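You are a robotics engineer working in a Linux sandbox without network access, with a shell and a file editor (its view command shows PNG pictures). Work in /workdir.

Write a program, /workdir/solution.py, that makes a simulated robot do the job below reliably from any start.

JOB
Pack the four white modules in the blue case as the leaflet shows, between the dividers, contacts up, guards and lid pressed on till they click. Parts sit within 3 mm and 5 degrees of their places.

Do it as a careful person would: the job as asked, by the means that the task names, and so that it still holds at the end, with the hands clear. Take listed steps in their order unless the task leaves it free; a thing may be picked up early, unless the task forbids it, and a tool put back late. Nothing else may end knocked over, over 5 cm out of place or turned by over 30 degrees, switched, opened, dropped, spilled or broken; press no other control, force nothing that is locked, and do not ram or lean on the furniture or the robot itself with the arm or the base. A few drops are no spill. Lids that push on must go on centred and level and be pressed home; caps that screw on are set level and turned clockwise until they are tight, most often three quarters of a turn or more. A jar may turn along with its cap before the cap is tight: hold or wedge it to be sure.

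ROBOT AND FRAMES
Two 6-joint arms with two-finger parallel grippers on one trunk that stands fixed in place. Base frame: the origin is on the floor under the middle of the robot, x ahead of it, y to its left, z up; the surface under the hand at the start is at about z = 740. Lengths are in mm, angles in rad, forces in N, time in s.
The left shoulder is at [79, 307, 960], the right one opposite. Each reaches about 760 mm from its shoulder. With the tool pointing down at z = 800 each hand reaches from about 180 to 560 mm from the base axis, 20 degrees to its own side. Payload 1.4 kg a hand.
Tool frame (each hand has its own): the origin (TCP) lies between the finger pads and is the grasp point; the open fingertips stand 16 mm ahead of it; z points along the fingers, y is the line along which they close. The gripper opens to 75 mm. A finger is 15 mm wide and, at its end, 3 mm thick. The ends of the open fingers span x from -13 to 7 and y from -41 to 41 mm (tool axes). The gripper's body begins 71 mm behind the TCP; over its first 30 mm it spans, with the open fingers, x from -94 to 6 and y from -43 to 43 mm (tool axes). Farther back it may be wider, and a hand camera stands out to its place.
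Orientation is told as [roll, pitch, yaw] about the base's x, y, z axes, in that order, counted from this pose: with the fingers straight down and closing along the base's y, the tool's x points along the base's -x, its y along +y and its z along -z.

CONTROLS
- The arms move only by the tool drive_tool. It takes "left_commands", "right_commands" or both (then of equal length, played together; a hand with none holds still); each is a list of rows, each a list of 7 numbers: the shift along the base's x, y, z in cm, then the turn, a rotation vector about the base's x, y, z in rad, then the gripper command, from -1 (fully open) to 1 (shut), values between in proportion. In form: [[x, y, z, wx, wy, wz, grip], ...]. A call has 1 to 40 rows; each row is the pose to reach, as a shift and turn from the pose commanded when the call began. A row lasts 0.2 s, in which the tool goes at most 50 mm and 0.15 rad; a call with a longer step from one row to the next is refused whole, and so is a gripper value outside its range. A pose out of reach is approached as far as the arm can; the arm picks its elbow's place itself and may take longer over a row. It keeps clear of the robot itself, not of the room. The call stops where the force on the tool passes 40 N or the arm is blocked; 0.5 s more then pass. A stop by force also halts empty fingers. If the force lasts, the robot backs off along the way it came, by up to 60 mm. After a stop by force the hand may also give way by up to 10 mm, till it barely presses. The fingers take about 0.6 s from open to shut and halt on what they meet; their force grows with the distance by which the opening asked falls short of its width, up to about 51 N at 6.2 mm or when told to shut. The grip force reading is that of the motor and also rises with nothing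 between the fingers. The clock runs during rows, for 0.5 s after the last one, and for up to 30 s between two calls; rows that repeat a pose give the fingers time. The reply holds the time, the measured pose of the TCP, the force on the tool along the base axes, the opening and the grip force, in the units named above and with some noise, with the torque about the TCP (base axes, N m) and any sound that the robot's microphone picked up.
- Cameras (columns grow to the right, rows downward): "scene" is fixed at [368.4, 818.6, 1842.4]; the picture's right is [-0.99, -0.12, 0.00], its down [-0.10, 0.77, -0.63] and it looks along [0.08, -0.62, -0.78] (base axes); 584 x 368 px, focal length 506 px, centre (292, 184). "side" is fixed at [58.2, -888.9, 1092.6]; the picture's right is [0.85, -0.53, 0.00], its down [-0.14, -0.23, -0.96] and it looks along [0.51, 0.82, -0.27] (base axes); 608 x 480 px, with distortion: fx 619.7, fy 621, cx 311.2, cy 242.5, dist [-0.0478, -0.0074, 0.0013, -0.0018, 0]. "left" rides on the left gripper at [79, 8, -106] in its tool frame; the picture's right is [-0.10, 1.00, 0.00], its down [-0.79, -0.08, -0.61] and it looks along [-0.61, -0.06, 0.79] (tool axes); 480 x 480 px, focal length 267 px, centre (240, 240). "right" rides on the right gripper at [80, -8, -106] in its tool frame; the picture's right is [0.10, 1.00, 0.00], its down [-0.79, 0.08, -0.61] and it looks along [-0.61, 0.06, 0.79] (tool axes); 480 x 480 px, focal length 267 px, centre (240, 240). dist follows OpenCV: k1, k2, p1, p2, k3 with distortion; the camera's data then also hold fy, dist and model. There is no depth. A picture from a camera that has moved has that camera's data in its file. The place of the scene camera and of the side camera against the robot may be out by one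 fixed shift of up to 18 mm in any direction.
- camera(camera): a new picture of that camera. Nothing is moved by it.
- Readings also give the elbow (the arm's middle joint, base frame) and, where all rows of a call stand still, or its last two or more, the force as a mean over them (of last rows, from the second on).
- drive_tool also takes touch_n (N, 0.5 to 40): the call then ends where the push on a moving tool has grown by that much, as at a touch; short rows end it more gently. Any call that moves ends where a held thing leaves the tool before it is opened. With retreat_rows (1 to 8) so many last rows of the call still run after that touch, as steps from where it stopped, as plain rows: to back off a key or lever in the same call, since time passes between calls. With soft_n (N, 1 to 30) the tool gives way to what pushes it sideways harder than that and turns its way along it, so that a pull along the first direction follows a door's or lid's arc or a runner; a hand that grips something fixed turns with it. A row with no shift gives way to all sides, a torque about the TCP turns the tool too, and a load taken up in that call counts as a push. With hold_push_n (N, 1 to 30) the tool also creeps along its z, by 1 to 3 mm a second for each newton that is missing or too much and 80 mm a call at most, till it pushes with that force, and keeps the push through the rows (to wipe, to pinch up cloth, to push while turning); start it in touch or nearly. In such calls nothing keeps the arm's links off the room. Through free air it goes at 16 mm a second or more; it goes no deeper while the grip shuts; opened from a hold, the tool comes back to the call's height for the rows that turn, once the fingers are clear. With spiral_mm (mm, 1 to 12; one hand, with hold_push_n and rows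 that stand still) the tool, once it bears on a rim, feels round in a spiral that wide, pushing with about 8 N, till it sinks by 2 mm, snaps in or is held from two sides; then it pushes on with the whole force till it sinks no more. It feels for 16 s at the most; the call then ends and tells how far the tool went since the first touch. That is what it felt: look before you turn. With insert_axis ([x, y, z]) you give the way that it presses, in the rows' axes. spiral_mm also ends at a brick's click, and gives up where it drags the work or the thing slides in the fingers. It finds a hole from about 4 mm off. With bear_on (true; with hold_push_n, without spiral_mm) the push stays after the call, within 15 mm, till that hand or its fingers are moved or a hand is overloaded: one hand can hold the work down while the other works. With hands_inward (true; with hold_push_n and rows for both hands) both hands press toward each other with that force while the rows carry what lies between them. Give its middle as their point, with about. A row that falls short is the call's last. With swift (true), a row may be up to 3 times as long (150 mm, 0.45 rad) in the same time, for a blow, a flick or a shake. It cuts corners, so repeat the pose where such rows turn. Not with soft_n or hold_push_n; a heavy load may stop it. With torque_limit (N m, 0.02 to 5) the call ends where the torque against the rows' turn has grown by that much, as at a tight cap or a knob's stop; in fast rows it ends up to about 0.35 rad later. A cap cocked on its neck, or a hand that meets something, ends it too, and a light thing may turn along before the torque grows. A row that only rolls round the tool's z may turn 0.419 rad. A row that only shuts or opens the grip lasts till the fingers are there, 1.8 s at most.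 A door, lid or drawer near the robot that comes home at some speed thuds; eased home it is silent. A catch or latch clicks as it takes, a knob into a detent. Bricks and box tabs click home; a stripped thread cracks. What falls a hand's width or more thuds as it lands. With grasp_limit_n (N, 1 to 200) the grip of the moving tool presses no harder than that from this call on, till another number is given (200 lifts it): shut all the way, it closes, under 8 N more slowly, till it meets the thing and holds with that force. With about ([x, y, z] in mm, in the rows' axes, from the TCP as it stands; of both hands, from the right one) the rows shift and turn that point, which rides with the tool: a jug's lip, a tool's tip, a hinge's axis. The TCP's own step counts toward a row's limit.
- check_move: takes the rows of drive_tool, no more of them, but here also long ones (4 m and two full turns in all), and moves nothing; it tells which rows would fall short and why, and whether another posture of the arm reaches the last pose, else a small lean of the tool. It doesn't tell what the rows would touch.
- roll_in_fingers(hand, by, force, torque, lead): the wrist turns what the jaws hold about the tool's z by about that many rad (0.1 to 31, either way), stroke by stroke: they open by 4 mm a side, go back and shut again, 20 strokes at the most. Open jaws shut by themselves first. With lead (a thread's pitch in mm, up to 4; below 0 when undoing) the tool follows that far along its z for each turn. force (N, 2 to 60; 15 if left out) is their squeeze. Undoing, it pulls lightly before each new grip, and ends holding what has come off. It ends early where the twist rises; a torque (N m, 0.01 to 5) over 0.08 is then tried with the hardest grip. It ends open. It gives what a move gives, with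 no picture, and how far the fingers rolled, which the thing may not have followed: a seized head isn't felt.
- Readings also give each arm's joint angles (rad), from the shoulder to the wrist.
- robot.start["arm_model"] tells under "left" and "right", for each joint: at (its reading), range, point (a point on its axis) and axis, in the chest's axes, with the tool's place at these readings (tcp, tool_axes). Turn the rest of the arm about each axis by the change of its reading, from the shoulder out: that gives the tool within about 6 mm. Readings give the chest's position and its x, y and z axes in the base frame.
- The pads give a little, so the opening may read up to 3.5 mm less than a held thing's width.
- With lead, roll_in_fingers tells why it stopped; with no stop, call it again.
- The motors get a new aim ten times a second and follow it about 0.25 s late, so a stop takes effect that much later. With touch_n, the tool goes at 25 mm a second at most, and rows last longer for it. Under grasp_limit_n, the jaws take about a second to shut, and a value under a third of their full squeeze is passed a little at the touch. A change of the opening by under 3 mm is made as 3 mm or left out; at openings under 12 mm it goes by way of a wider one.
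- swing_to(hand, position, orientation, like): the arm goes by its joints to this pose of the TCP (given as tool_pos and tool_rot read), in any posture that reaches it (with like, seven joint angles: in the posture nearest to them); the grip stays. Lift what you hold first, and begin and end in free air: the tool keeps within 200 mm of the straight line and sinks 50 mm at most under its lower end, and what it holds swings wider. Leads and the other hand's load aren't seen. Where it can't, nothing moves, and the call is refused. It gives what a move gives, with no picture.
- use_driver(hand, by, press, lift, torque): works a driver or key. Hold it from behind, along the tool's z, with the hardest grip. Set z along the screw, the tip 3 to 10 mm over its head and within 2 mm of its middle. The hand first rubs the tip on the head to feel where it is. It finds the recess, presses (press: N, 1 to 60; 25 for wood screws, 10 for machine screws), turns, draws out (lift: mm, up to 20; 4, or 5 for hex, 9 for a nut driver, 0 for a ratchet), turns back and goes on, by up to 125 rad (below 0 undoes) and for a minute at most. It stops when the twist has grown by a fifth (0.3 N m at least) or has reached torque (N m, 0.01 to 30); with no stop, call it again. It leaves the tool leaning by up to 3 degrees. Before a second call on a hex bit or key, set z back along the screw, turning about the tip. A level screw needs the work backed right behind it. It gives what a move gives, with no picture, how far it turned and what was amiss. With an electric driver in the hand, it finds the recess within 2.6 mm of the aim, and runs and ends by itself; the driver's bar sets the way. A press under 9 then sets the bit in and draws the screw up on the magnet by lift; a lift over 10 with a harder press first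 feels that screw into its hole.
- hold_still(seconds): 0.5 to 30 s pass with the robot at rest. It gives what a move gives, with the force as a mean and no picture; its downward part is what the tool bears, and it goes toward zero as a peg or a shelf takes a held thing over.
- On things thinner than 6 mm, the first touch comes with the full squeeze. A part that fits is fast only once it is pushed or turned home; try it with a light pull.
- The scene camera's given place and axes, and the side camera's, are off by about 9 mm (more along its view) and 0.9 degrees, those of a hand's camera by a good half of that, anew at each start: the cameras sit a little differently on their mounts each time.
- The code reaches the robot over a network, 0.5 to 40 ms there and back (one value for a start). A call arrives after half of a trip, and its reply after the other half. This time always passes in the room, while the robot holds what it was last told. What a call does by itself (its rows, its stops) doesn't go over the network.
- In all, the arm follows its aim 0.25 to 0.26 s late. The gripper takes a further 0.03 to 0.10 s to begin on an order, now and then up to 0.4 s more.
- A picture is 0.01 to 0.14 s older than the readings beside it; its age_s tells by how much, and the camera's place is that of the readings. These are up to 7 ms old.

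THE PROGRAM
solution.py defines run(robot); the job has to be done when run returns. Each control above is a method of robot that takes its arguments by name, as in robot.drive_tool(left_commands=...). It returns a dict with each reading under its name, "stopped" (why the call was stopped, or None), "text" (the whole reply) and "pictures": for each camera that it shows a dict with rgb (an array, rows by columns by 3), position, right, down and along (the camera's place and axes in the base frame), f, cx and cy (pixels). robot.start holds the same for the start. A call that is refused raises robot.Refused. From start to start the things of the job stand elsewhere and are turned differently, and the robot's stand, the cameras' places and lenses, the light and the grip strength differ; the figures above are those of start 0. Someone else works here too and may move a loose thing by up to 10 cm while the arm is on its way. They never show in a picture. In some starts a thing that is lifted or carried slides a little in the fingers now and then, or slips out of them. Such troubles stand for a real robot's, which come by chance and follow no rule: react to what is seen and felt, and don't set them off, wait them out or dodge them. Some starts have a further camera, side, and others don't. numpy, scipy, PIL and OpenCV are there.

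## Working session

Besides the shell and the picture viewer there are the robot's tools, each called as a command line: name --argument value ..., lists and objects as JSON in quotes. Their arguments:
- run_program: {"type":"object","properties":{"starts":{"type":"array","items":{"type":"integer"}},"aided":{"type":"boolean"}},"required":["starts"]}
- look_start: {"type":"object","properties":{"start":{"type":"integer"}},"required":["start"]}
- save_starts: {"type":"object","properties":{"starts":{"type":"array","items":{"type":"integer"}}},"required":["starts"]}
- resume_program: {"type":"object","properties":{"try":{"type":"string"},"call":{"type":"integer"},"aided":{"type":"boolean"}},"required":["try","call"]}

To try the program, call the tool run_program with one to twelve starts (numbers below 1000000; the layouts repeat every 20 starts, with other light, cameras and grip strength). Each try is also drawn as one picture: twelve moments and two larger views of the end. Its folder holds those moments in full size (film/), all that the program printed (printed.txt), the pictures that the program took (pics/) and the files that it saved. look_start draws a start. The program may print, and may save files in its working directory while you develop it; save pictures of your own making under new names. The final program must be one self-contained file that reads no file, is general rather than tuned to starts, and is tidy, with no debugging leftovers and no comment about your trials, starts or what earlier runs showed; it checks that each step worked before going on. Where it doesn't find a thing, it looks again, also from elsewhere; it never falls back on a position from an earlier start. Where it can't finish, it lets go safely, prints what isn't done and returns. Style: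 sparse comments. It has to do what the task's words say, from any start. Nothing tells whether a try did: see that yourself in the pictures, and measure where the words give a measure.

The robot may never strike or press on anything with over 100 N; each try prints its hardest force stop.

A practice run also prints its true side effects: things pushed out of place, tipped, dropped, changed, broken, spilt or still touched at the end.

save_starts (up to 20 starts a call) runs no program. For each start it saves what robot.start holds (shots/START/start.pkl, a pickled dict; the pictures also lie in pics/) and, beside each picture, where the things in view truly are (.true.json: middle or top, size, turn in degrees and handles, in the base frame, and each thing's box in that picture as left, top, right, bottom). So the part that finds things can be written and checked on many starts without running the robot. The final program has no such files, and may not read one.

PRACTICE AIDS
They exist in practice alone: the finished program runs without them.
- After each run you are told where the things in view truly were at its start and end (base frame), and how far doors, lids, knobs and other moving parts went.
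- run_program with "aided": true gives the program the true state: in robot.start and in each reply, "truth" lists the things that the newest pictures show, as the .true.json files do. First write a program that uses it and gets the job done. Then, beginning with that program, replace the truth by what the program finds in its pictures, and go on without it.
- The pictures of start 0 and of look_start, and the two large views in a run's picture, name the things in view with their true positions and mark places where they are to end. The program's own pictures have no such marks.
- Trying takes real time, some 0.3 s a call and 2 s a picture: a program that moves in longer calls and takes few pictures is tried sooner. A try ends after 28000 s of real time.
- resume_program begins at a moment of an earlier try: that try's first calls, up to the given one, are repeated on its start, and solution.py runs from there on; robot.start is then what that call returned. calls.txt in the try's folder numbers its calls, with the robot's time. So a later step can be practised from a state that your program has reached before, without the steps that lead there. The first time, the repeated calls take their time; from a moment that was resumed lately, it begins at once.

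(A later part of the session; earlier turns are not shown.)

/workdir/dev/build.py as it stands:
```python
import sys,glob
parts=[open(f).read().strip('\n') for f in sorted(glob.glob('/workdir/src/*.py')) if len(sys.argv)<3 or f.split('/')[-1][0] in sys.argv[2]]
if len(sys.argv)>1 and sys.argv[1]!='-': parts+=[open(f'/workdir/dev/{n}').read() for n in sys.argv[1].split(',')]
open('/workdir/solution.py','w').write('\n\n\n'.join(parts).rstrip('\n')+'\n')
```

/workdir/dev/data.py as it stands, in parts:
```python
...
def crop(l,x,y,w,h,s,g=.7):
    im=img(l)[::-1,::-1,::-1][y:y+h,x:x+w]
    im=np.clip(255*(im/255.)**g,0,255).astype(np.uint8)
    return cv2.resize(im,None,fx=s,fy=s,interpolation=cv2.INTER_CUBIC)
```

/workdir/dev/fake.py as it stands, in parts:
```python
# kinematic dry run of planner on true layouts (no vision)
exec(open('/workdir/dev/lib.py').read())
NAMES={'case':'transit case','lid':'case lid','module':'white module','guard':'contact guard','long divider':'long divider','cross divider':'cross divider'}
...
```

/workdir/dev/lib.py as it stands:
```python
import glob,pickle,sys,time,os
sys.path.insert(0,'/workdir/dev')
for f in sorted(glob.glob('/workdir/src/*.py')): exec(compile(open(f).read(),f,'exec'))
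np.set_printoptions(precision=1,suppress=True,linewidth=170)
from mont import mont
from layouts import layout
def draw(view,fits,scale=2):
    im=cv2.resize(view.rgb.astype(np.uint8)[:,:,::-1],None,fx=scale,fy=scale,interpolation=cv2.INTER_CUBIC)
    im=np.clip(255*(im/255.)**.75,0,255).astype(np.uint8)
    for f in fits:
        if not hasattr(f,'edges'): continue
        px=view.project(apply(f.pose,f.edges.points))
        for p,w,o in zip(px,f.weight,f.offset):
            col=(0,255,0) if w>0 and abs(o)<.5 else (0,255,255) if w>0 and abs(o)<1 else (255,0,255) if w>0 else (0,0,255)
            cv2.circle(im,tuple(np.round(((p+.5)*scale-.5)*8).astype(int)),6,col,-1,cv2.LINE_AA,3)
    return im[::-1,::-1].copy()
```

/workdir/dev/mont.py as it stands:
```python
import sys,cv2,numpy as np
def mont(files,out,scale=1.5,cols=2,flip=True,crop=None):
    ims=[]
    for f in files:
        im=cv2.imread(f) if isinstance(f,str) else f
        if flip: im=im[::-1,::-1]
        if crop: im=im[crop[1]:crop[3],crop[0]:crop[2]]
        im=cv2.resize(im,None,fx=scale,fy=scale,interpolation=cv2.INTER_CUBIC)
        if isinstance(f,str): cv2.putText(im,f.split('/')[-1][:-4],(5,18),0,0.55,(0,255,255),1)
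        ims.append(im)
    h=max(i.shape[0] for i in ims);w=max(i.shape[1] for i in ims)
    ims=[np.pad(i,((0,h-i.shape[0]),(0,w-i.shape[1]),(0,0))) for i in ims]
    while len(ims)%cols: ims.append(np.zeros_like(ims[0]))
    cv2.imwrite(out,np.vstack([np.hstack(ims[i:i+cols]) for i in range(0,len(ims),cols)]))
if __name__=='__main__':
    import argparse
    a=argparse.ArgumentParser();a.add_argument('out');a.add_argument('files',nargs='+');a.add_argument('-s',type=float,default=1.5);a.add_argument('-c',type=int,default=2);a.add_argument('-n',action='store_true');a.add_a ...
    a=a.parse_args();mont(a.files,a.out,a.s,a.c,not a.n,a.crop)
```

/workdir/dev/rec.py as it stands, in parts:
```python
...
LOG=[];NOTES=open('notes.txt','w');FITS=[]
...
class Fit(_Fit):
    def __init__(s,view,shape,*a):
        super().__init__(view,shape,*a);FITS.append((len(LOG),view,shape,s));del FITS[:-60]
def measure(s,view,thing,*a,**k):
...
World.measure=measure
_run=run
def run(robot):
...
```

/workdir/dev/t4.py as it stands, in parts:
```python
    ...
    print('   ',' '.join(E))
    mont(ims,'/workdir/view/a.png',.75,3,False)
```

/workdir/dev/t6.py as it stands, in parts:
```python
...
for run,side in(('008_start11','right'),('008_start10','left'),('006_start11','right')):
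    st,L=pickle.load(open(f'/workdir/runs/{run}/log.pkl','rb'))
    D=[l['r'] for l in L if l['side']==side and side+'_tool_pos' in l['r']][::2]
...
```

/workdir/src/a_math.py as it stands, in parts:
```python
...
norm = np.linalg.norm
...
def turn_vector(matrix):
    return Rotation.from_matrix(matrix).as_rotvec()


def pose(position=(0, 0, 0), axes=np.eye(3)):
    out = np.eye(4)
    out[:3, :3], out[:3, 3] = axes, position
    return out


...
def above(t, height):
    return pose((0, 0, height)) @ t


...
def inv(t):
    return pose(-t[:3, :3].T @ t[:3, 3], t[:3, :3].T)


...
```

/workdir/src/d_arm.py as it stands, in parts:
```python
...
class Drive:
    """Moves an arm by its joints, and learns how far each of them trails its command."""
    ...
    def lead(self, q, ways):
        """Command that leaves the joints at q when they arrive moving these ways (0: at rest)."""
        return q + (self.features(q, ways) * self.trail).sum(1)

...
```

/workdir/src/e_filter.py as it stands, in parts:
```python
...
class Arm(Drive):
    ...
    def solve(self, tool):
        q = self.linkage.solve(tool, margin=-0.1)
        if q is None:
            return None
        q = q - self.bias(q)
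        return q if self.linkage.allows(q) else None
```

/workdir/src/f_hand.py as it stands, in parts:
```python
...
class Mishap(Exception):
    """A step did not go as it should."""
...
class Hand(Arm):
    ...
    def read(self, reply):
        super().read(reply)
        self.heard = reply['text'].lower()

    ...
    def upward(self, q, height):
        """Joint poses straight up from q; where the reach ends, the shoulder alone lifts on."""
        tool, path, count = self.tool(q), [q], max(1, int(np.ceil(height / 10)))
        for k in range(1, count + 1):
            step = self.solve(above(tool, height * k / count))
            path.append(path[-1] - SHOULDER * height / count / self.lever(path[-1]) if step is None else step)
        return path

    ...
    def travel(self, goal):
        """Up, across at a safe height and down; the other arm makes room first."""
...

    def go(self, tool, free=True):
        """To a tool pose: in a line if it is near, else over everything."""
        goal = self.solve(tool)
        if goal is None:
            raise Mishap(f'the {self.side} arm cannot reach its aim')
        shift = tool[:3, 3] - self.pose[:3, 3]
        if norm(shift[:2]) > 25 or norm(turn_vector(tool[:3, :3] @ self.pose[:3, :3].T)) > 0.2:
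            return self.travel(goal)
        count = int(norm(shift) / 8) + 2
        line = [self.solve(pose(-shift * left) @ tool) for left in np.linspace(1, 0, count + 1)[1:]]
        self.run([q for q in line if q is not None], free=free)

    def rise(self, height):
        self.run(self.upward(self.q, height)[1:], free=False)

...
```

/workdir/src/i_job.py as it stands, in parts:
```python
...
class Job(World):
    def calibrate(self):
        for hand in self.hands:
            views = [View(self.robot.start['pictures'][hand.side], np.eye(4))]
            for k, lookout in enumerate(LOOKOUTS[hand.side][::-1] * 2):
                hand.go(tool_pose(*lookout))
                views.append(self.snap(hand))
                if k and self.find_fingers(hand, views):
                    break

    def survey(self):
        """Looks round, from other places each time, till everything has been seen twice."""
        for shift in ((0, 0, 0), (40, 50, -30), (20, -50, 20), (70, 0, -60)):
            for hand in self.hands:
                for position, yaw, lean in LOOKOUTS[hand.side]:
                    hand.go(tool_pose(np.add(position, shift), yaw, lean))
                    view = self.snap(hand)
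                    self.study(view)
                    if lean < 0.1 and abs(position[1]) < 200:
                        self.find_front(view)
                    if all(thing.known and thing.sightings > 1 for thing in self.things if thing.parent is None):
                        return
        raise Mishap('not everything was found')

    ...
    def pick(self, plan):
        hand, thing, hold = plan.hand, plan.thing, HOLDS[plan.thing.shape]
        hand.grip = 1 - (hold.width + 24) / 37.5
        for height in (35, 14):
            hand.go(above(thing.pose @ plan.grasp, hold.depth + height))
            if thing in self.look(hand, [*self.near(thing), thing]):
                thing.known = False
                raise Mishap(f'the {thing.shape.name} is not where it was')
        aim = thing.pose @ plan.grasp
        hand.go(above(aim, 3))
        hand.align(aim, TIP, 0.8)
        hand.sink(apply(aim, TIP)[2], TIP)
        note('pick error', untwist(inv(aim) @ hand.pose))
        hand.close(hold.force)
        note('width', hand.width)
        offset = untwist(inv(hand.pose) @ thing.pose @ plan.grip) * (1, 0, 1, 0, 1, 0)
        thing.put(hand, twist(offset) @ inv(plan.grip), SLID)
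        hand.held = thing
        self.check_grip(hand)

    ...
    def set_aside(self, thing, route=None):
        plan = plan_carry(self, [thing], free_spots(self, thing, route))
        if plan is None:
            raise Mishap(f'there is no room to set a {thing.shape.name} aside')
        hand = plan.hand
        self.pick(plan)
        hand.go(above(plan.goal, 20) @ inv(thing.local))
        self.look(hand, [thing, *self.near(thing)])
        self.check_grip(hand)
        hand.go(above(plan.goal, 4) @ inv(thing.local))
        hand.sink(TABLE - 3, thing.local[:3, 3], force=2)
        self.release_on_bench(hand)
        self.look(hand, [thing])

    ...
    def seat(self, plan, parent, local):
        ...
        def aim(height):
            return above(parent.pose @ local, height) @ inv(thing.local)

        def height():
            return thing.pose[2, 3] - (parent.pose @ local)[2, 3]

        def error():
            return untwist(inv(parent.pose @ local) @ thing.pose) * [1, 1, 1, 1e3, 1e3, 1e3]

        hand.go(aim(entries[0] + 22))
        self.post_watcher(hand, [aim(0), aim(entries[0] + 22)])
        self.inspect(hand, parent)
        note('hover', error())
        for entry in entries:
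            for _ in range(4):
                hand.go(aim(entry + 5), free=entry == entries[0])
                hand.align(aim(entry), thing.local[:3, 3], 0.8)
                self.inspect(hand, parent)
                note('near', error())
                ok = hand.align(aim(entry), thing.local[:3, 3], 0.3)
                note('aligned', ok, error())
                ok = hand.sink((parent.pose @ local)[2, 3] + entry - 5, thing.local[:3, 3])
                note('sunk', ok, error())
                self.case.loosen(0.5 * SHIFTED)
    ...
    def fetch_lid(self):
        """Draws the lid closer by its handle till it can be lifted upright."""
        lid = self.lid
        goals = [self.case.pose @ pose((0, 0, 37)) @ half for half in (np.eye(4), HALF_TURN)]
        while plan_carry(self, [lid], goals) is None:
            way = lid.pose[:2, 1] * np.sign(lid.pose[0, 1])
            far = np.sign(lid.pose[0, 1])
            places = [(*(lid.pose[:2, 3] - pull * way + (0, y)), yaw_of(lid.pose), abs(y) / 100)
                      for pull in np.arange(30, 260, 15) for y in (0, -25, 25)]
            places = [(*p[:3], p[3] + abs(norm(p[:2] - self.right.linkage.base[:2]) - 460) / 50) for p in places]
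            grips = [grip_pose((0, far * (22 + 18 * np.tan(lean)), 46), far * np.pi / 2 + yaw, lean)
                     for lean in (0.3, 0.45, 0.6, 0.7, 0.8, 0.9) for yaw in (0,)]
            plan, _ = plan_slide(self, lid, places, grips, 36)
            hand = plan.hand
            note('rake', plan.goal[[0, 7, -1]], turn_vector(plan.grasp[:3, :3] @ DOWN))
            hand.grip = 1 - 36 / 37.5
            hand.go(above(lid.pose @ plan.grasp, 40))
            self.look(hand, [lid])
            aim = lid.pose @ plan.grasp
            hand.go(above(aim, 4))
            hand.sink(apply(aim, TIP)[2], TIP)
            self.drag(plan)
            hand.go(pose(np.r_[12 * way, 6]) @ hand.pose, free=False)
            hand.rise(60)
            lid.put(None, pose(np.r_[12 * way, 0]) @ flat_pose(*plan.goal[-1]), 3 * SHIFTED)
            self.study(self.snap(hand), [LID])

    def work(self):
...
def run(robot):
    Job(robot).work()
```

```bash
cd /workdir && python3 - <<'E'
p='src/f_hand.py';s=open(p).read()
a=s.index('    def go(self');b=s.index('    def rise(self')
s=s[:a]+'''    def go(self, tool, height=0, free=True):
        """To a tool pose or so far over it: in a line if that is near, else over everything."""
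        goal = self.solve(tool)
        if goal is None:
            raise Mishap(f'the {self.side} arm cannot reach its aim')
        goal = self.upward(goal, height)[-1]
        tool = self.tool(goal)
        shift = tool[:3, 3] - self.pose[:3, 3]
        if norm(shift[:2]) > 30 or norm(turn_vector(tool[:3, :3] @ self.pose[:3, :3].T)) > 0.25:
            return self.travel(goal)
        path = np.linspace(self.q, goal, int(norm(shift) / 8) + 3)[1:]
        places = np.linspace(self.pose[:3, 3], tool[:3, 3], len(path) + 1)[1:]
        line = [self.solve(pose(place, self.tool(q)[:3, :3])) for place, q in zip(places, path)]
        self.run([q for q in line[:-1] if q is not None] + [goal], free=free)

'''+s[b:]
open(p,'w').write(s)
p='src/i_job.py';s=open(p).read()
s=s.replace("hand.go(above(thing.pose @ plan.grasp, hold.depth + height))","hand.go(thing.pose @ plan.grasp, hold.depth + height)")
s=s.replace("hand.go(above(aim, 3))","hand.go(aim, 3)").replace("hand.go(above(aim, 4))","hand.go(aim, 4)")
s=s.replace("hand.go(above(plan.goal, 20) @ inv(thing.local))","hand.go(plan.goal @ inv(thing.local), 20)")
s=s.replace("hand.go(above(plan.goal, 4) @ inv(thing.local))","hand.go(plan.goal @ inv(thing.local), 4)")
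s=s.replace("hand.go(aim(entries[0] + 22))","hand.go(aim(entries[0]), 22)")
s=s.replace("hand.go(aim(entry + 5), free","hand.go(aim(entry), 5, free")
s=s.replace("hand.go(above(lid.pose @ plan.grasp, 40))","hand.go(lid.pose @ plan.grasp, 40)")
open(p,'w').write(s)
E
python3 dev/fake.py
```

```text
0 ok gap 17 rows 1452 aside 1 drag 2 5s gL lL0/4 lL0/14 cL mR mR mR8/0 mR gL8/0 gL gL gL lR lR
1 ok gap 15 rows 1439 aside 2 drag 2 5s gL gL lL0/4 lL0/14 cL mR mR mR8/0 mR gL8/0 gL gL gL lR lR
2 ok gap 15 rows 1461 aside 2 drag 2 5s gL gL lL0/4 lL0/14 cL mR mR mR8/0 mR gL8/0 gL gL gL lR lR
3 ok gap 14 rows 1377 aside 3 drag 1 4s mR gL gL lL lL0/4 cL mR mR mR mR gL gL gL gL8/0 lR0/4 lR0/4
4 ok gap 11 rows 1372 aside 1 drag 2 5s gL lL0/4 lL0/14 cL mR mR8/0 mR8/0 mR gL8/0 gL gL gL lR lR
5 ok gap 16 rows 1380 aside 2 drag 2 4s gL8/0 gL16/4 lL0/8 lL24/13 cL mR mR mR mR8/0 gL gL gL8/0 gL16/0 lR lR
6 ok gap 16 rows 1474 aside 2 drag 2 4s gL8/0 gL lL lL cL mR mR mR mR gR gL gL gL lR lR
7 Mishap('there is no room to set a module aside') gap 999 rows 0 aside 1 drag 0 0s 
8 ok gap 15 rows 1483 aside 2 drag 2 5s gL8/0 gL lL0/4 lL0/14 cL mR mR mR8/0 mR gL8/0 gL gL gL lR lR
9 Mishap('there is no room to set a guard aside') gap 999 rows 0 aside 1 drag 0 0s 
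10 ok gap 14 rows 1362 aside 2 drag 1 4s gL gL lL lL0/4 cL mR mR mR mR gL8/0 gL gL gL8/0 lR lR
11 Mishap('there is no way to bring the case within reach') gap 999 rows 0 aside 0 drag 0 0s 
12 ok gap 14 rows 1462 aside 2 drag 2 5s gL gL lL0/4 lL0/14 cL mR mR mR8/0 mR gL8/0 gL gL gL lR lR
13 ok gap 12 rows 1411 aside 2 drag 1 4s gL gL lL lL0/4 cL mR mR mR mR gL8/0 gL gL gL lR0/4 lR0/4
14 ok gap 13 rows 1472 aside 2 drag 2 5s gL gL lL16/4 lL0/14 cL mR mR mR mR gL16/0 gL gL gL16/0 lR lR
15 ok gap 15 rows 1576 aside 4 drag 1 4s gL0/4 gL gL gL lR8/0 lR16/0 cR mR mR mR mR8/0 gR gL gL gL lR32/3 lR32/3
16 ok gap 15 rows 1452 aside 2 drag 2 4s gL gL lL0/4 lL0/14 cL mR mR mR8/0 mR gL8/0 gL gL gL lR lR
17 ok gap 15 rows 1476 aside 2 drag 2 4s gL gL lL lL0/4 cL mR mR mR mR gL gL gL gL lR lR
18 ok gap 14 rows 1479 aside 2 drag 2 4s gL gL lL16/4 lL0/14 cL mR mR mR mR gL16/0 gL gL gL lR lR
19 ok gap 15 rows 1462 aside 2 drag 2 4s gL gL lL0/4 lL0/14 cL mR mR mR8/0 mR8/0 gL8/0 gL gL gL lR lR
```

```bash
cd /workdir && python3 dev/build.py rec.py && python3 -c "import ast;ast.parse(open('solution.py').read())"
```

```text
(no output)
```

run_program --starts '[0,10]' --aided true

```text
start 0: the program ran to its end; ended at 105 s after 56 calls; force stops 0; side effects: none; picture: runs/014_start0/film.png
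truly, at the start (base frame, mm): transit case middle [572.0, -127.0, 764.0], turned -23.0 degrees; long divider middle [595.0, 180.0, 771.0], turned -90.0 degrees; long divider middle [640.0, 180.0, 771.0], turned -90.0 degrees; cross divider middle [550.0, 180.0, 771.0], turned -90.0 degrees; white module middle [418.0, -283.0, 772.0], turned 10.0 degrees; white module middle [461.0, -351.0, 772.0], turned -2.0 degrees; white module middle [453.0, -411.0, 772.0], turned -12.0 degrees; white module middle [453.0, -525.0, 772.0], turned 14.0 degrees; contact guard middle [510.0, 27.0, 746.0], turned 35.0 degrees; contact guard middle [407.0, 44.0, 746.0], turned 127.0 degrees; contact guard middle [370.0, 199.0, 746.0], turned -29.0 degrees; contact guard middle [401.0, 320.0, 746.0], turned 12.0 degrees; case lid middle [612.0, -422.0, 773.0], turned -97.0 degrees
truly, at the end (base frame, mm): transit case middle [572.0, -127.0, 764.0], turned -23.0 degrees; long divider middle [595.0, 180.0, 771.0], turned -90.0 degrees; long divider middle [640.0, 180.0, 771.0], turned -90.0 degrees; cross divider middle [550.0, 180.0, 771.0], turned -90.0 degrees; white module middle [418.0, -283.0, 772.0], turned 10.0 degrees; white module middle [461.0, -351.0, 772.0], turned -2.0 degrees; white module middle [453.0, -411.0, 772.0], turned -12.0 degrees; white module middle [453.0, -525.0, 772.0], turned 14.0 degrees; contact guard middle [510.0, 27.0, 746.0], turned 35.0 degrees; contact guard middle [407.0, 44.0, 746.0], turned 127.0 degrees; contact guard middle [370.0, 199.0, 746.0], turned -29.0 degrees; contact guard middle [401.0, 320.0, 746.0], turned 12.0 degrees; case lid middle [612.0, -422.0, 773.0], turned -97.0 degrees
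olution.py", line 1296, in work
    self.survey()
    ~~~~~~~~~~~^^
  File "solution.py", line 1100, in survey
    raise Mishap('not everything was found')
<run_path>.Mishap: not everything was found

start 10: the program ran to its end; ended at 102 s after 56 calls; force stops 0; side effects: none; picture: runs/014_start10/film.png
truly, at the start (base frame, mm): transit case middle [536.0, -47.0, 764.0], turned -90.0 degrees; long divider middle [545.0, 230.0, 771.0], turned -90.0 degrees; long divider middle [590.0, 230.0, 771.0], turned -90.0 degrees; cross divider middle [500.0, 230.0, 771.0], turned -90.0 degrees; white module middle [370.0, -209.0, 772.0], turned 18.0 degrees; white module middle [398.0, -298.0, 772.0], turned -8.0 degrees; white module middle [406.0, -369.0, 772.0], turned 9.0 degrees; white module middle [462.0, -471.0, 772.0], turned 13.0 degrees; contact guard middle [330.0, 61.0, 746.0], turned -3.0 degrees; contact guard middle [376.0, 148.0, 746.0], turned -28.0 degrees; contact guard middle [462.0, 130.0, 746.0], turned -22.0 degrees; contact guard middle [415.0, 294.0, 746.0], turned -46.0 degrees; case lid middle [560.0, -296.0, 773.0], turned -85.0 degrees
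truly, at the end (base frame, mm): transit case middle [536.0, -47.0, 764.0], turned -90.0 degrees; long divider middle [545.0, 230.0, 771.0], turned -90.0 degrees; long divider middle [590.0, 230.0, 771.0], turned -90.0 degrees; cross divider middle [500.0, 230.0, 771.0], turned -90.0 degrees; white module middle [370.0, -209.0, 772.0], turned 18.0 degrees; white module middle [398.0, -298.0, 772.0], turned -8.0 degrees; white module middle [406.0, -369.0, 772.0], turned 9.0 degrees; white module middle [462.0, -471.0, 772.0], turned 13.0 degrees; contact guard middle [330.0, 61.0, 746.0], turned -3.0 degrees; contact guard middle [376.0, 148.0, 746.0], turned -28.0 degrees; contact guard middle [462.0, 130.0, 746.0], turned -22.0 degrees; contact guard middle [415.0, 294.0, 746.0], turned -46.0 degrees; case lid middle [560.0, -296.0, 773.0], turned -85.0 degrees
olution.py", line 1296, in work
    self.survey()
    ~~~~~~~~~~~^^
  File "solution.py", line 1100, in survey
    raise Mishap('not everything was found')
<run_path>.Mishap: not everything was found
```

```bash
cd /workdir && python3 - <<'E'
p='src/i_job.py';s=open(p).read()
s=s.replace("if all(thing.known and thing.sightings > 1 for thing in self.things if thing.parent is None):","if all(thing.known and thing.sightings > 1 for thing in self.things\n                           if thing.parent is None and thing.shape not in (LONG, CROSS)):")
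open(p,'w').write(s)
E
cat > dev/replay.py <<'E'
# usage: from a script: exec(lib); exec(replay); J=replay(run, upto)
def load(run):
    f=open(glob.glob(f'/workdir/runs/{run}*')[0]+'/log.pkl','rb') if not os.path.exists(f'/workdir/runs/{run}') else open(f'/workdir/runs/{run}/log.pkl','rb')
    st=pickle.load(f);L=[]
    try:
        while 1: L.append(pickle.load(f))
    except Exception: pass
    return st,L
class End(BaseException): pass
class Play:
    Refused=KeyError
    def __init__(s,run,upto=10**9): s.start,s.L=load(run);s.upto=min(upto,len(s.L))
    def __getattr__(s,name):
        def call(**k):
            if len(LOG)>=s.upto: raise End
            n,k0,e=s.L[len(LOG)]
            if n!=name or ('camera' in k and k!=k0) or set(k)!=set(k0): print('DIVERGED at',len(LOG),n,name);raise End
            LOG.append(name);e=dict(e)
            if 'pictures' in e: e['pictures']={c:{**p,'rgb':cv2.imdecode(p['rgb'],1)} for c,p in e['pictures'].items()}
            return e
        return call
os.chdir('/workdir/view')
_src=open('/workdir/dev/rec.py').read()
exec(_src[:_src.index('_run=run')].replace("del FITS[:-60]","del FITS[:-400]"))
def replay(run,upto=10**9):
    J=Job(Play(run,upto))
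    try: J.work()
    except End: pass
    except Mishap as e: print('Mishap',e)
    return J
def show(calls,scale=1.5,cols=3,crop=None):
    ims=[]
    for c in calls:
        F=[f for f in FITS if f[0]==c]
        im=draw(F[0][1],[f[3] for f in F],scale)
        if crop: im=im[int(crop[1]*scale):int(crop[3]*scale),int(crop[0]*scale):int(crop[2]*scale)].copy()
        cv2.putText(im,f'{c} '+' '.join('%s%.2f'%(f[2].name[:2],f[3].share) for f in F),(5,18),0,.55,(0,255,255));ims.append(im)
    mont(ims,'/workdir/view/a.png',1,cols,False)
E
cat > dev/sh.py <<'E'
# sh.py RUN call [call..] : replay and draw fits
exec(open('/workdir/dev/lib.py').read());exec(open('/workdir/dev/replay.py').read())
a=sys.argv[2:];sc=1.5;crop=None
if '-s' in a: i=a.index('-s');sc=float(a[i+1]);del a[i:i+2]
if '-c' in a: i=a.index('-c');crop=list(map(int,a[i+1:i+5]));del a[i:i+5]
C=list(map(int,a));J=replay(sys.argv[1],max(C))
have=sorted({f[0] for f in FITS});C=sorted({max(h for h in have if h<=c) for c in C})
show(C,sc,min(len(C),3 if sc<=1.2 or crop else 2),crop)
E
python3 dev/build.py rec.py
```

```text
(no output)
```

run_program --starts '[0,10]' --aided true

```text
start 0: the program ran to its end; ended at 112 s after 60 calls; force stops 0; side effects: none; picture: runs/015_start0/film.png
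truly, at the start (base frame, mm): transit case middle [572.0, -127.0, 764.0], turned -23.0 degrees; long divider middle [595.0, 180.0, 771.0], turned -90.0 degrees; long divider middle [640.0, 180.0, 771.0], turned -90.0 degrees; cross divider middle [550.0, 180.0, 771.0], turned -90.0 degrees; white module middle [418.0, -283.0, 772.0], turned 10.0 degrees; white module middle [461.0, -351.0, 772.0], turned -2.0 degrees; white module middle [453.0, -411.0, 772.0], turned -12.0 degrees; white module middle [453.0, -525.0, 772.0], turned 14.0 degrees; contact guard middle [510.0, 27.0, 746.0], turned 35.0 degrees; contact guard middle [407.0, 44.0, 746.0], turned 127.0 degrees; contact guard middle [370.0, 199.0, 746.0], turned -29.0 degrees; contact guard middle [401.0, 320.0, 746.0], turned 12.0 degrees; case lid middle [612.0, -422.0, 773.0], turned -97.0 degrees
truly, at the end (base frame, mm): transit case middle [509.0, -108.0, 764.0], turned -23.0 degrees; long divider middle [595.0, 180.0, 771.0], turned -90.0 degrees; long divider middle [640.0, 180.0, 771.0], turned -90.0 degrees; cross divider middle [550.0, 180.0, 771.0], turned -90.0 degrees; white module middle [418.0, -283.0, 772.0], turned 10.0 degrees; white module middle [461.0, -351.0, 772.0], turned -2.0 degrees; white module middle [453.0, -411.0, 772.0], turned -12.0 degrees; white module middle [453.0, -525.0, 772.0], turned 14.0 degrees; contact guard middle [510.0, 27.0, 746.0], turned 35.0 degrees; contact guard middle [349.0, 428.0, 746.0], turned -156.0 degrees; contact guard middle [370.0, 199.0, 746.0], turned -29.0 degrees; contact guard middle [401.0, 320.0, 746.0], turned 12.0 degrees; case lid middle [612.0, -422.0, 773.0], turned -97.0 degrees; leaflet middle [866.0, -159.0, 873.0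], turned -102.0 degrees
h_case
    self.pick(plan)
    ~~~~~~~~~^^^^^^
  File "solution.py", line 1119, in pick
    raise Mishap(f'the {thing.shape.name} is not where it was')
<run_path>.Mishap: the case is not where it was

start 10: the program ran to its end; ended at 223 s after 128 calls; force stops 0; side effects: wp holder is still touched; picture: runs/015_start10/film.png
truly, at the start (base frame, mm): transit case middle [536.0, -47.0, 764.0], turned -90.0 degrees; long divider middle [545.0, 230.0, 771.0], turned -90.0 degrees; long divider middle [590.0, 230.0, 771.0], turned -90.0 degrees; cross divider middle [500.0, 230.0, 771.0], turned -90.0 degrees; white module middle [370.0, -209.0, 772.0], turned 18.0 degrees; white module middle [398.0, -298.0, 772.0], turned -8.0 degrees; white module middle [406.0, -369.0, 772.0], turned 9.0 degrees; white module middle [462.0, -471.0, 772.0], turned 13.0 degrees; contact guard middle [330.0, 61.0, 746.0], turned -3.0 degrees; contact guard middle [376.0, 148.0, 746.0], turned -28.0 degrees; contact guard middle [462.0, 130.0, 746.0], turned -22.0 degrees; contact guard middle [415.0, 294.0, 746.0], turned -46.0 degrees; case lid middle [560.0, -296.0, 773.0], turned -85.0 degrees
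truly, at the end (base frame, mm): transit case middle [362.0, -47.0, 764.0], turned -89.0 degrees; long divider middle [347.0, -47.0, 767.0], turned -89.0 degrees; long divider middle [591.0, 230.0, 771.0], turned -90.0 degrees; cross divider middle [500.0, 230.0, 771.0], turned -90.0 degrees; white module middle [323.0, -441.0, 772.0], turned -30.0 degrees; white module middle [398.0, -298.0, 772.0], turned -8.0 degrees; white module middle [406.0, -369.0, 772.0], turned 9.0 degrees; white module middle [462.0, -471.0, 772.0], turned 13.0 degrees; contact guard middle [311.0, 378.0, 746.0], turned 18.0 degrees; contact guard middle [376.0, 148.0, 746.0], turned -28.0 degrees; contact guard middle [462.0, 130.0, 746.0], turned -22.0 degrees; contact guard middle [415.0, 294.0, 746.0], turned -46.0 degrees; case lid middle [560.0, -296.0, 773.0], turned -85.0 degrees; leaflet middle [809.0, 59.0, 873.0], turned -100.0 degrees
pped: {self.reply["stopped"]}')
<run_path>.Mishap: the left arm was stopped: stopped in row 29 (left hand): the arm was blocked (hand on something outside); the commanded pose is now the measured one
```

```bash
cd /workdir; cat runs/015_start0/notes.txt runs/015_start10/notes.txt | cut -c1-200
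```

```text
12   fit left rack False 0.48 117 246
14   fit right rack False 0.52 55 106
24   fit left rack False 0.46 122 299
26   fit right rack False 0.51 81 160
28   fit right rack False 0.44 97 256
36   fit left rack False 0.43 80 199
36 front 297.00
36 slide right [[ 561.4  -130.09   -0.42] [ 417.2   -70.05   -0.42] [ 363.    -10.     -1.57]] [guard]
45 pick error [ 0.73 -0.73  0.31  0.   -0.    0.  ]
46 width 44.10
56 slide right [[ 562.75 -134.92   -0.43] [ 417.87  -72.46   -0.43] [ 363.    -10.     -1.57]] []
58   fit right case True 0.64 219 366
60   fit right case False 0.45 177 350
60 Traceback (most recent call last):
  File "solution.py", line 1354, in run
    try: _run(Rec(robot))
         ~~~~^^^^^^^^^^^^
  File "solution.py", line 1315, in run
    Job(robot).work()
    ~~~~~~~~~~~~~~~^^
  File "solution.py", line 1301, in work
    self.fetch_case()
    ~~~~~~~~~~~~~~~^^
  File "solution.py", line 1176, in fetch_case
    self.pick(plan)
    ~~~~~~~~~^^^^^^
  File "solution.py", line 1119, in pick
    raise Mishap(f'the {thing.shape.name} is not where it was')
<run_path>.Mishap: the case is not where it was

60 real 107.26 cpu 22.73
12   fit left rack False 0.43 111 290
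14   fit right rack False 0.46 80 176
22 front 246.00
22 slide right [[525.18 -58.56   1.55] [435.09 -54.28   1.48] [345.   -50.     1.42]] [module guard]
29 pick error [ 0.7  -0.47 -0.13 -0.    0.01  0.  ]
30 width 31.70
33   fit right module False 0.42 26 58
41 slide right [[523.39 -59.65   1.54] [434.19 -54.83   1.48] [345.   -50.     1.42]] [guard]
49 pick error [-0.81  0.25  0.85  0.01  0.01 -0.  ]
50 width 39.90
60 slide right [[519.85 -52.42   1.56] [432.43 -51.21   1.56] [345.   -50.     1.57]] []
62   fit right guard False 0.00 0 68
64   fit right guard False 0.43 34 63
69 pick error [ 1.12  2.14  7.47 -0.01  0.   -0.  ]
70 width 6.60
76 PACK long divider left [531.64 224.6  748.56] [0. 0. 0.]
86 pick error [ 0.64 -1.25  3.3   0.01 -0.    0.  ]
87 width 2.00
89 watch [-0.01 -0.56  2.57  0.53  0.87  0.37] [ 249.82 -185.36  946.74]
92 hover [-0.93 -2.19 61.65 -6.34 19.4   2.14]
98 near [ 4.29  0.67 49.04  9.36 -6.8  -2.22]
101 aligned True [ 1.4   1.04 50.14 12.13  5.06 -2.27]
103 sunk True [-1.99 -1.29 38.82 -2.7  26.33 -2.38]
104 down [ 0.22 -0.72  0.3  -3.71  3.08  0.81]
105 push 5 [ 0.78 -1.67 -0.95 -7.98  0.24  0.71] [1.20 -1.60 9.10]
110 seated [  0.57  -1.63   1.89 -44.5   -2.76   3.73] [[] []]
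110 PACK long divider left [576.92 222.82 748.66] [0.   0.   3.14]
126 pick error [ 0.03  7.25 29.69 -0.04  0.   -0.  ]
127 width 15.80
128 STOPPED stopped in row 29 (left hand): the arm was blocked (hand on something outside); the commanded pose is now the measured one
128   File "solution.py", line 1315, in run
    Job(robot).work()
    ~~~~~~~~~~~~~~~^^
  File "solution.py", line 1303, in work
    self.pack(LONG, self.case, pose((0, y, 3)))
    ~~~~~~~~~^^^^^^^^^^^^^^^^^^^^^^^^^^^^^^^^^^
  File "solution.py", line 1265, in pack
    self.seat(plan, parent, local)
    ~~~~~~~~~^^^^^^^^^^^^^^^^^^^^^
  File "solution.py", line 1225, in seat
    hand.go(aim(entries[0]), 22)
    ~~~~~~~^^^^^^^^^^^^^^^^^^^^^
  File "solution.py", line 775, in go
    return self.travel(goal)
           ~~~~~~~~~~~^^^^^^
  File "solution.py", line 758, in travel
    self.run(path)
    ~~~~~~~~^^^^^^
  File "solution.py", line 748, in run
    raise Mishap(f'the {self.side} arm was stopped: {self.reply["stopped"]}')
<run_path>.Mishap: the left arm was stopped: stopped in row 29 (left hand): the arm was blocked (hand on something outside); the commanded pose is now the measured one

128 real 187.50 cpu 19.83
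```

```bash
cd /workdir && cat > dev/jl.py <<'E'
# jl.py RUN a b : joint log
exec(open('/workdir/dev/lib.py').read());exec(open('/workdir/dev/replay.py').read())
a,b=int(sys.argv[2]),int(sys.argv[3])
_play=Drive.play
def play(s,*A,**k):
    q=s.q;r=_play(s,*A,**k)
    if a<=len(LOG)<=b:
        f=lambda v:' '.join('%4.0f'%x for x in v)
        print(len(LOG),s.side[0],sys._getframe(1).f_code.co_name[:6].ljust(6),'dq',f((s.q-q)*1e3),'| c-q',f((s.command-s.q)*1e3),'| rest',f((s.lead(s.q,np.zeros(6))-s.q)*1e3),'| lag',f((s.lead(s.q,np.ones(6))-s.lead(s.q,np.zeros(6)))*1e3),'|',s.pose[:3,3],np.array(s.reply[s.side+'_force']).round(),s.width)
    return r
Drive.play=play
replay(sys.argv[1],b)
E
python3 dev/jl.py 015_start10 60 128
```

```text
61 r follow dq 1164  722 -1164  461  -16 -940 | c-q    4   26  -25   10   12   -8 | rest    2  -14   -5   -1   -3    0 | lag    6   27   12    7   14   12 | [464.2 -49.3 836. ] [1. 1. 1.] 27.1
63 r follow dq   -1    2   33  -49    7   -0 | c-q   -1  -11   12  -17   12    3 | rest   -0   -8   -5   -1   -3    2 | lag    6   33   12    7   14   11 | [465.5 -51.5 817. ] [ 3.  2. -0.] 27.1
65 r follow dq   -0   17   54  -72    2    5 | c-q   -0   20    5  -11   14   11 | rest   -0   -8   -2   -6   -3    2 | lag    6   33   12    8   14   11 | [465.7 -52.7 794.3] [0. 1. 2.] 27.1
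66 r nudge  dq   -0   -4    2  -14   -2   -0 | c-q   -0   -4   -6    9   -1    2 | rest   -0   -8   -4   -5   -3    2 | lag    6   33   12    8   14   11 | [468.4 -50.7 794.7] [0. 1. 0.] 27.1
67 r nudge  dq    1    3    8   -5    2   -0 | c-q   -2  -11  -12   -1   -5    2 | rest   -0   -8   -4   -5   -3    2 | lag    6   33   12    8   14   11 | [467.1 -51.6 791.8] [ 5.  3. -1.] 27.1
68 r nudge  dq   -0    2    9   -7    2    0 | c-q    0  -10  -13    2   -6    2 | rest   -0   -8   -4   -5   -3    2 | lag    6   33   12    8   14   11 | [466.3 -52.6 788.7] [ 3.  2. -1.] 27.1
69 r nudge  dq   -0   -2    7   -4   -0   -0 | c-q   -0   -6  -11   -1   -3    2 | rest   -0   -8   -4   -5   -3    2 | lag    6   33   12    8   14   11 | [465.5 -53.2 787.5] [ 1.  0. -0.] 27.1
70 r close  dq    1   -0   -0    2    0    0 | c-q   -1   -8   -4   -7   -3    2 | rest   -0   -8   -4   -5   -3    2 | lag    6   33   12    8   14   11 | [465.5 -53.2 787.5] [0. 0. 0.] 6.6
71 r follow dq  280 -496  913 -417   -4  258 | c-q    5  -26    9  -21   -2   19 | rest   -0   -7   -4   -5   -3    2 | lag    6   23   10    8   14   11 | [291.  -52.4 789.7] [3. 3. 0.] 6.6
72 r relax  dq   -2    2    0    0   -1   -2 | c-q    2   -8   -4   -5   -2    4 | rest   -0   -7   -4   -5   -3    2 | lag    6   23   10    8   14   11 | [290.7 -52.5 789.4] [1. 1. 1.] 6.6
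73 r open_t dq   -0   -0   -0    0    0   -0 | c-q    2   -8   -4   -5   -2    4 | rest   -0   -7   -4   -5   -3    2 | lag    6   23   10    8   14   11 | [290.7 -52.5 789.4] [-0.  0. -1.] 18.8
74 r follow dq   -5  -75  -40  103   -0   -3 | c-q    4  -22  -17   10   -3    5 | rest   -0   -7   -4   -5   -3    2 | lag    6   22   11    8   14   11 | [292.7 -51.7 823.4] [-1. -0. -1.] 18.8
75 r follow dq   -2  -86  -96  166   -0   -2 | c-q    2  -21  -16   12   -3    4 | rest   -0   -7   -4   -5   -3    2 | lag    6   22   12    8   14   11 | [294.8 -50.  875.5] [ 0. -1. -2.] 18.8
77 l follow dq  509  553 -1185  607   -9 -1367 | c-q    6   21   19  -13    7  -11 | rest   -0   -3   -1   -3   -1    1 | lag    6   27   15    9   10    9 | [532.1 244.5 843.8] [-0.  0.  1.] 27.1
79 l follow dq    1   41   -3  -24   -9  -16 | c-q    8   33  -21   -4   -5   -6 | rest   -0   -4   -1   -3   -1   -1 | lag    6   26   15    9   10    9 | [534.  244.9 826.5] [-5.  0.  1.] 27.1
81 l follow dq   -0   28   55  -63    4    2 | c-q    2   32   -2   -0    9   -0 | rest   -0   -1   -1    2   -1   -1 | lag    6   28   15    9   10    9 | [530.2 245.7 800.7] [ 1. -1.  1.] 27.1
82 l nudge  dq   -0   -3    1   -5   -0   -0 | c-q   -0    3  -13    9   -1   -1 | rest   -0   -0  -12    4   -1   -1 | lag    6   29   14    9   10    9 | [531.4 245.5 801.3] [ 0. -1.  0.] 27.1
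83 l nudge  dq   -0   -0   -0    0   -2   -0 | c-q   -0    0  -12    4    0   -1 | rest   -0   -0  -12    4   -1   -1 | lag    6   29   14    9   10    9 | [531.5 245.5 801.4] [-2.  0. -0.] 27.1
84 l nudge  dq   -3    0   -1   -2   -0   -0 | c-q    3   -0  -11    6   -1   -1 | rest   -0   -0  -12    4   -1   -1 | lag    6   29   14    9   10    9 | [531.9 245.4 801.4] [ 1. -1.  0.] 27.1
85 l nudge  dq   -0   -0   -0   -2    0   -0 | c-q   -0    0  -12    7   -2   -1 | rest   -0   -0  -12    4   -1   -1 | lag    6   29   14    9   10    9 | [532.6 245.2 801.6] [-2. -0. -0.] 27.1
86 l sink   dq    0   14   -2    2   -0    0 | c-q   -1   19  -10    2   -1   -1 | rest   -0   -0  -12    4   -1   -1 | lag    6   29   14    9   10    9 | [531.1 245.5 796.1] [-7.  1. -0.] 27.1
87 l close  dq   -0   -0   -4   -5    2   -2 | c-q   -0   -0   -8    9   -4    1 | rest   -0   -0  -12    4   -1   -1 | lag    6   29   14    9   10    9 | [532.8 245.2 797. ] [2. 0. 0.] 2.0
88 r follow dq -1152 -548  315  326   21  400 | c-q  -11  -16   10   14    1    8 | rest   -0   -5   -4   -5   -3    2 | lag    6   10   12    8   14   11 | [ 234.1 -359.8  962. ] [2. 0. 1.] 18.8
89 l follow dq  750 -192  112   57   12  772 | c-q    4   24    2   -6    6    8 | rest   -0   -1  -12    4   -1   -1 | lag    6   27   14    9   10    9 | [328.9 -31.5 857.1] [ 1. -1.  1.] 2.0
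90 r follow dq  234 -459  571 -705 -713  620 | c-q    3    3   -3   -8  -18    7 | rest   -3   -5   -3   -1   -3   -1 | lag    6    2   13    9   14   11 | [ 247.5 -186.7  944. ] [ 2. -2.  1.] 18.8
93 l follow dq   -6   -2   45  -64   -9   -5 | c-q   -6  -32   14  -11   -8  -12 | rest   -1   -1  -12    4   -1   -1 | lag    6   27   14    9   10    9 | [327.6 -32.6 842.1] [ 2. -4. -0.] 2.0
94 l nudge  dq    1    1    1   -7    2   -0 | c-q   -2   -2   -8    8   -3   -1 | rest   -1   -1   -8    1   -1   -1 | lag    6   27   14    9   10    9 | [328.5 -33.8 841.7] [-0. -1. -1.] 2.0
95 l nudge  dq    0    0    0   -1    2    0 | c-q   -1   -1   -8    2   -3   -1 | rest   -1   -1   -8    1   -1   -1 | lag    6   27   14    9   10    9 | [328.6 -34.  841.7] [-2.  1. -0.] 2.0
96 l nudge  dq    2   -0   -0   -0    3   -0 | c-q   -3   -1   -8    1   -4   -1 | rest   -1   -1   -8    1   -1   -1 | lag    6   27   14    9   10    9 | [329.  -33.7 841.7] [-1. -0. -0.] 2.0
99 l nudge  dq   -0   -0   -0    7    5    0 | c-q   -1   -1   -8   -6   -6   -1 | rest   -1   -1   -8    1   -1   -1 | lag    6   27   14    9   10    9 | [328.4 -32.9 841.6] [-2.  2. -1.] 2.0
100 l nudge  dq   -1   -0   -0    1   -0   -0 | c-q   -0   -1   -8    0   -1   -1 | rest   -1   -1   -8    1   -1   -1 | lag    6   27   14    9   10    9 | [328.2 -32.7 841.6] [-0.  1. -1.] 2.0
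101 l nudge  dq   -1    0   -4    6    4   -0 | c-q   -1   -1   -4   -5   -6   -1 | rest   -1   -1   -8    1   -1   -1 | lag    6   27   14    9   10    9 | [328.6 -32.  842.6] [-2.  3. -0.] 2.0
102 l sink   dq    2   18   -2   -2   -0    0 | c-q   -3   24   -6    3   -1   -1 | rest   -1   -1   -8    1   -1   -1 | lag    6   27   14    9   10    9 | [327.7 -30.8 836. ] [-2.  3. -0.] 2.0
103 l sink   dq   -0   10   -0    2   -0   -0 | c-q   -3   22   -6    1   -1   -1 | rest   -1   -1   -8    1   -1   -1 | lag    6   27   14    9   10    9 | [326.9 -29.7 831.8] [-3.  5.  1.] 2.0
104 l follow dq   -8   38   89 -146  -18   -2 | c-q   -6   23   15  -15   -6   -3 | rest   -1   -1   -8    1   -1   -1 | lag    6   27   15    9   10    9 | [327.4 -30.8 792.7] [1. 0. 2.] 2.0
105 l push   dq    1    2    2   -3   -5   -0 | c-q   -3   52   20    3   -1   -1 | rest   -1   -1   -8    1   -1   -1 | lag    6   27   15    9   10    9 | [326.6 -31.2 791.4] [ 1. -2.  9.] 2.0
106 l relax  dq   -1   -3    0    0    0    0 | c-q    0    2   -8    1   -2   -1 | rest   -1   -1   -8    1   -1   -1 | lag    6   27   15    9   10    9 | [326.9 -31.4 792.3] [-0.  2. -0.] 2.0
107 l open_t dq    1   -0   -0    1    0   -0 | c-q   -1    2   -8   -0   -2   -1 | rest   -1   -1   -8    1   -1   -1 | lag    6   27   15    9   10    9 | [326.9 -31.4 792.3] [-2.  3. -1.] 19.1
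108 l follow dq   -3  -52  -56  105    0   -2 | c-q    2  -25  -22   11   -1    1 | rest   -1   -1   -8    1   -1   -1 | lag    6   27   14    9   10    9 | [328.  -31.2 828.5] [ 0.  0. -2.] 19.1
112 l follow dq -923  363 -764  370   14 2197 | c-q   -5  -44   42  -15   -7   10 | rest   -1    0   -8    1   -1   -1 | lag    6   30   14    9   10    9 | [583.6 244.3 846.2] [ 6.  0. -0.] 27.1
114 l follow dq    7   51   50  -91    0    7 | c-q    4   32  -62   29   -1    8 | rest    0    1   -8    1   -1    1 | lag    6   31   14    9   10    9 | [590.  242.9 813.9] [3. 0. 1.] 27.1
116 l follow dq    5   75  -66   70    0   -1 | c-q    6   -1    4    3   -0    2 | rest    0    1   -8   24   -1    1 | lag    6   31   14    9   10    9 | [576.4 241.2 791.9] [3. 0. 0.] 27.1
117 l nudge  dq   -1   -2   12   -9    0    0 | c-q    1   -8   -5   20   -1    0 | rest    0  -10    6   10   -1    1 | lag    6   29   10    2   10    9 | [575.8 241.2 789.8] [-3. -0. -2.] 27.1
118 l nudge  dq   -0   11  -22    2   -0    0 | c-q    0  -21   29    8   -1    0 | rest    0  -10    6   10   -1    1 | lag    6   29   10    2   10    9 | [579.1 241.1 790.1] [ 2. -1. -0.] 27.1
119 l nudge  dq   -1   42  -41  -10   -0   -0 | c-q    1  -52   47   20   -1    1 | rest    0  -10    6   10   -1    1 | lag    6   29   10    2   10    9 | [583.1 241.  779. ] [ 4.  0. -2.] 27.1
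120 l nudge  dq   -0    5   -8  -11   -0    0 | c-q    0  -15   14   21   -1    1 | rest    0  -10    6   10   -1    1 | lag    6   29   10    2   10    9 | [586.7 240.9 778.5] [-15.   1.  -0.] 27.1
121 l nudge  dq    1  -13   24  -10   -0    1 | c-q   -0    3  -18   21   -1   -0 | rest    0  -10    6   10   -1    1 | lag    6   29   10    2   10    9 | [586.  240.9 778.9] [-4.  1.  0.] 27.1
122 l nudge  dq   -0  -12   53  -14    0    0 | c-q    0    2  -47   24   -1    1 | rest    0  -10    6   10   -1    1 | lag    6   29   10    2   10    9 | [579.  241.1 771.9] [ 7. -1. -2.] 27.1
123 l nudge  dq   -1  -32   43  -19   -2    0 | c-q    1   22  -36   30    0    0 | rest    0  -10    6   10   -1    1 | lag    6   29   10    2   10    9 | [579.2 241.1 777.6] [-5.  0. -0.] 27.1
124 l nudge  dq    0   -2   18    0   -0    2 | c-q   -0   -9  -11   10   -1   -1 | rest    0  -10    6   10   -1    1 | lag    6   29   10    2   10    9 | [575.2 241.2 774.1] [6. 0. 0.] 27.1
125 l nudge  dq   -1   -5   27  -23   -0   -0 | c-q    1   -5  -20   33   -1    1 | rest    0  -10    6   10   -1    1 | lag    6   29   10    2   10    9 | [574.8 241.3 770.1] [ 0.  0. -2.] 27.1
126 l nudge  dq    1    2    0   -4    0    0 | c-q   -1  -12    6   14   -2    1 | rest    0  -10    6   10   -1    1 | lag    6   29   10    2   10    9 | [575.5 241.2 769.6] [ 3.  1. -1.] 27.1
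127 l close  dq    0    0   -0  -20   -0    2 | c-q    0  -11    7   30   -1   -2 | rest    0  -10    6   10   -1    1 | lag    6   29   10    2   10    9 | [580.3 241.1 769.4] [8. 0. 1.] 15.8
128 l follow dq  107  -45   36  -68  295 -354 | c-q    0    0    0    0    0    0 | rest    0  -10    6   10   -1    1 | lag    6   29   10    2   10    9 | [578.4 238.7 777.2] [-7.  1. -1.] 24.8
Mishap the left arm was stopped: stopped in row 29 (left hand): the arm was blocked (hand on something outside); the commanded pose is now the measured one
```

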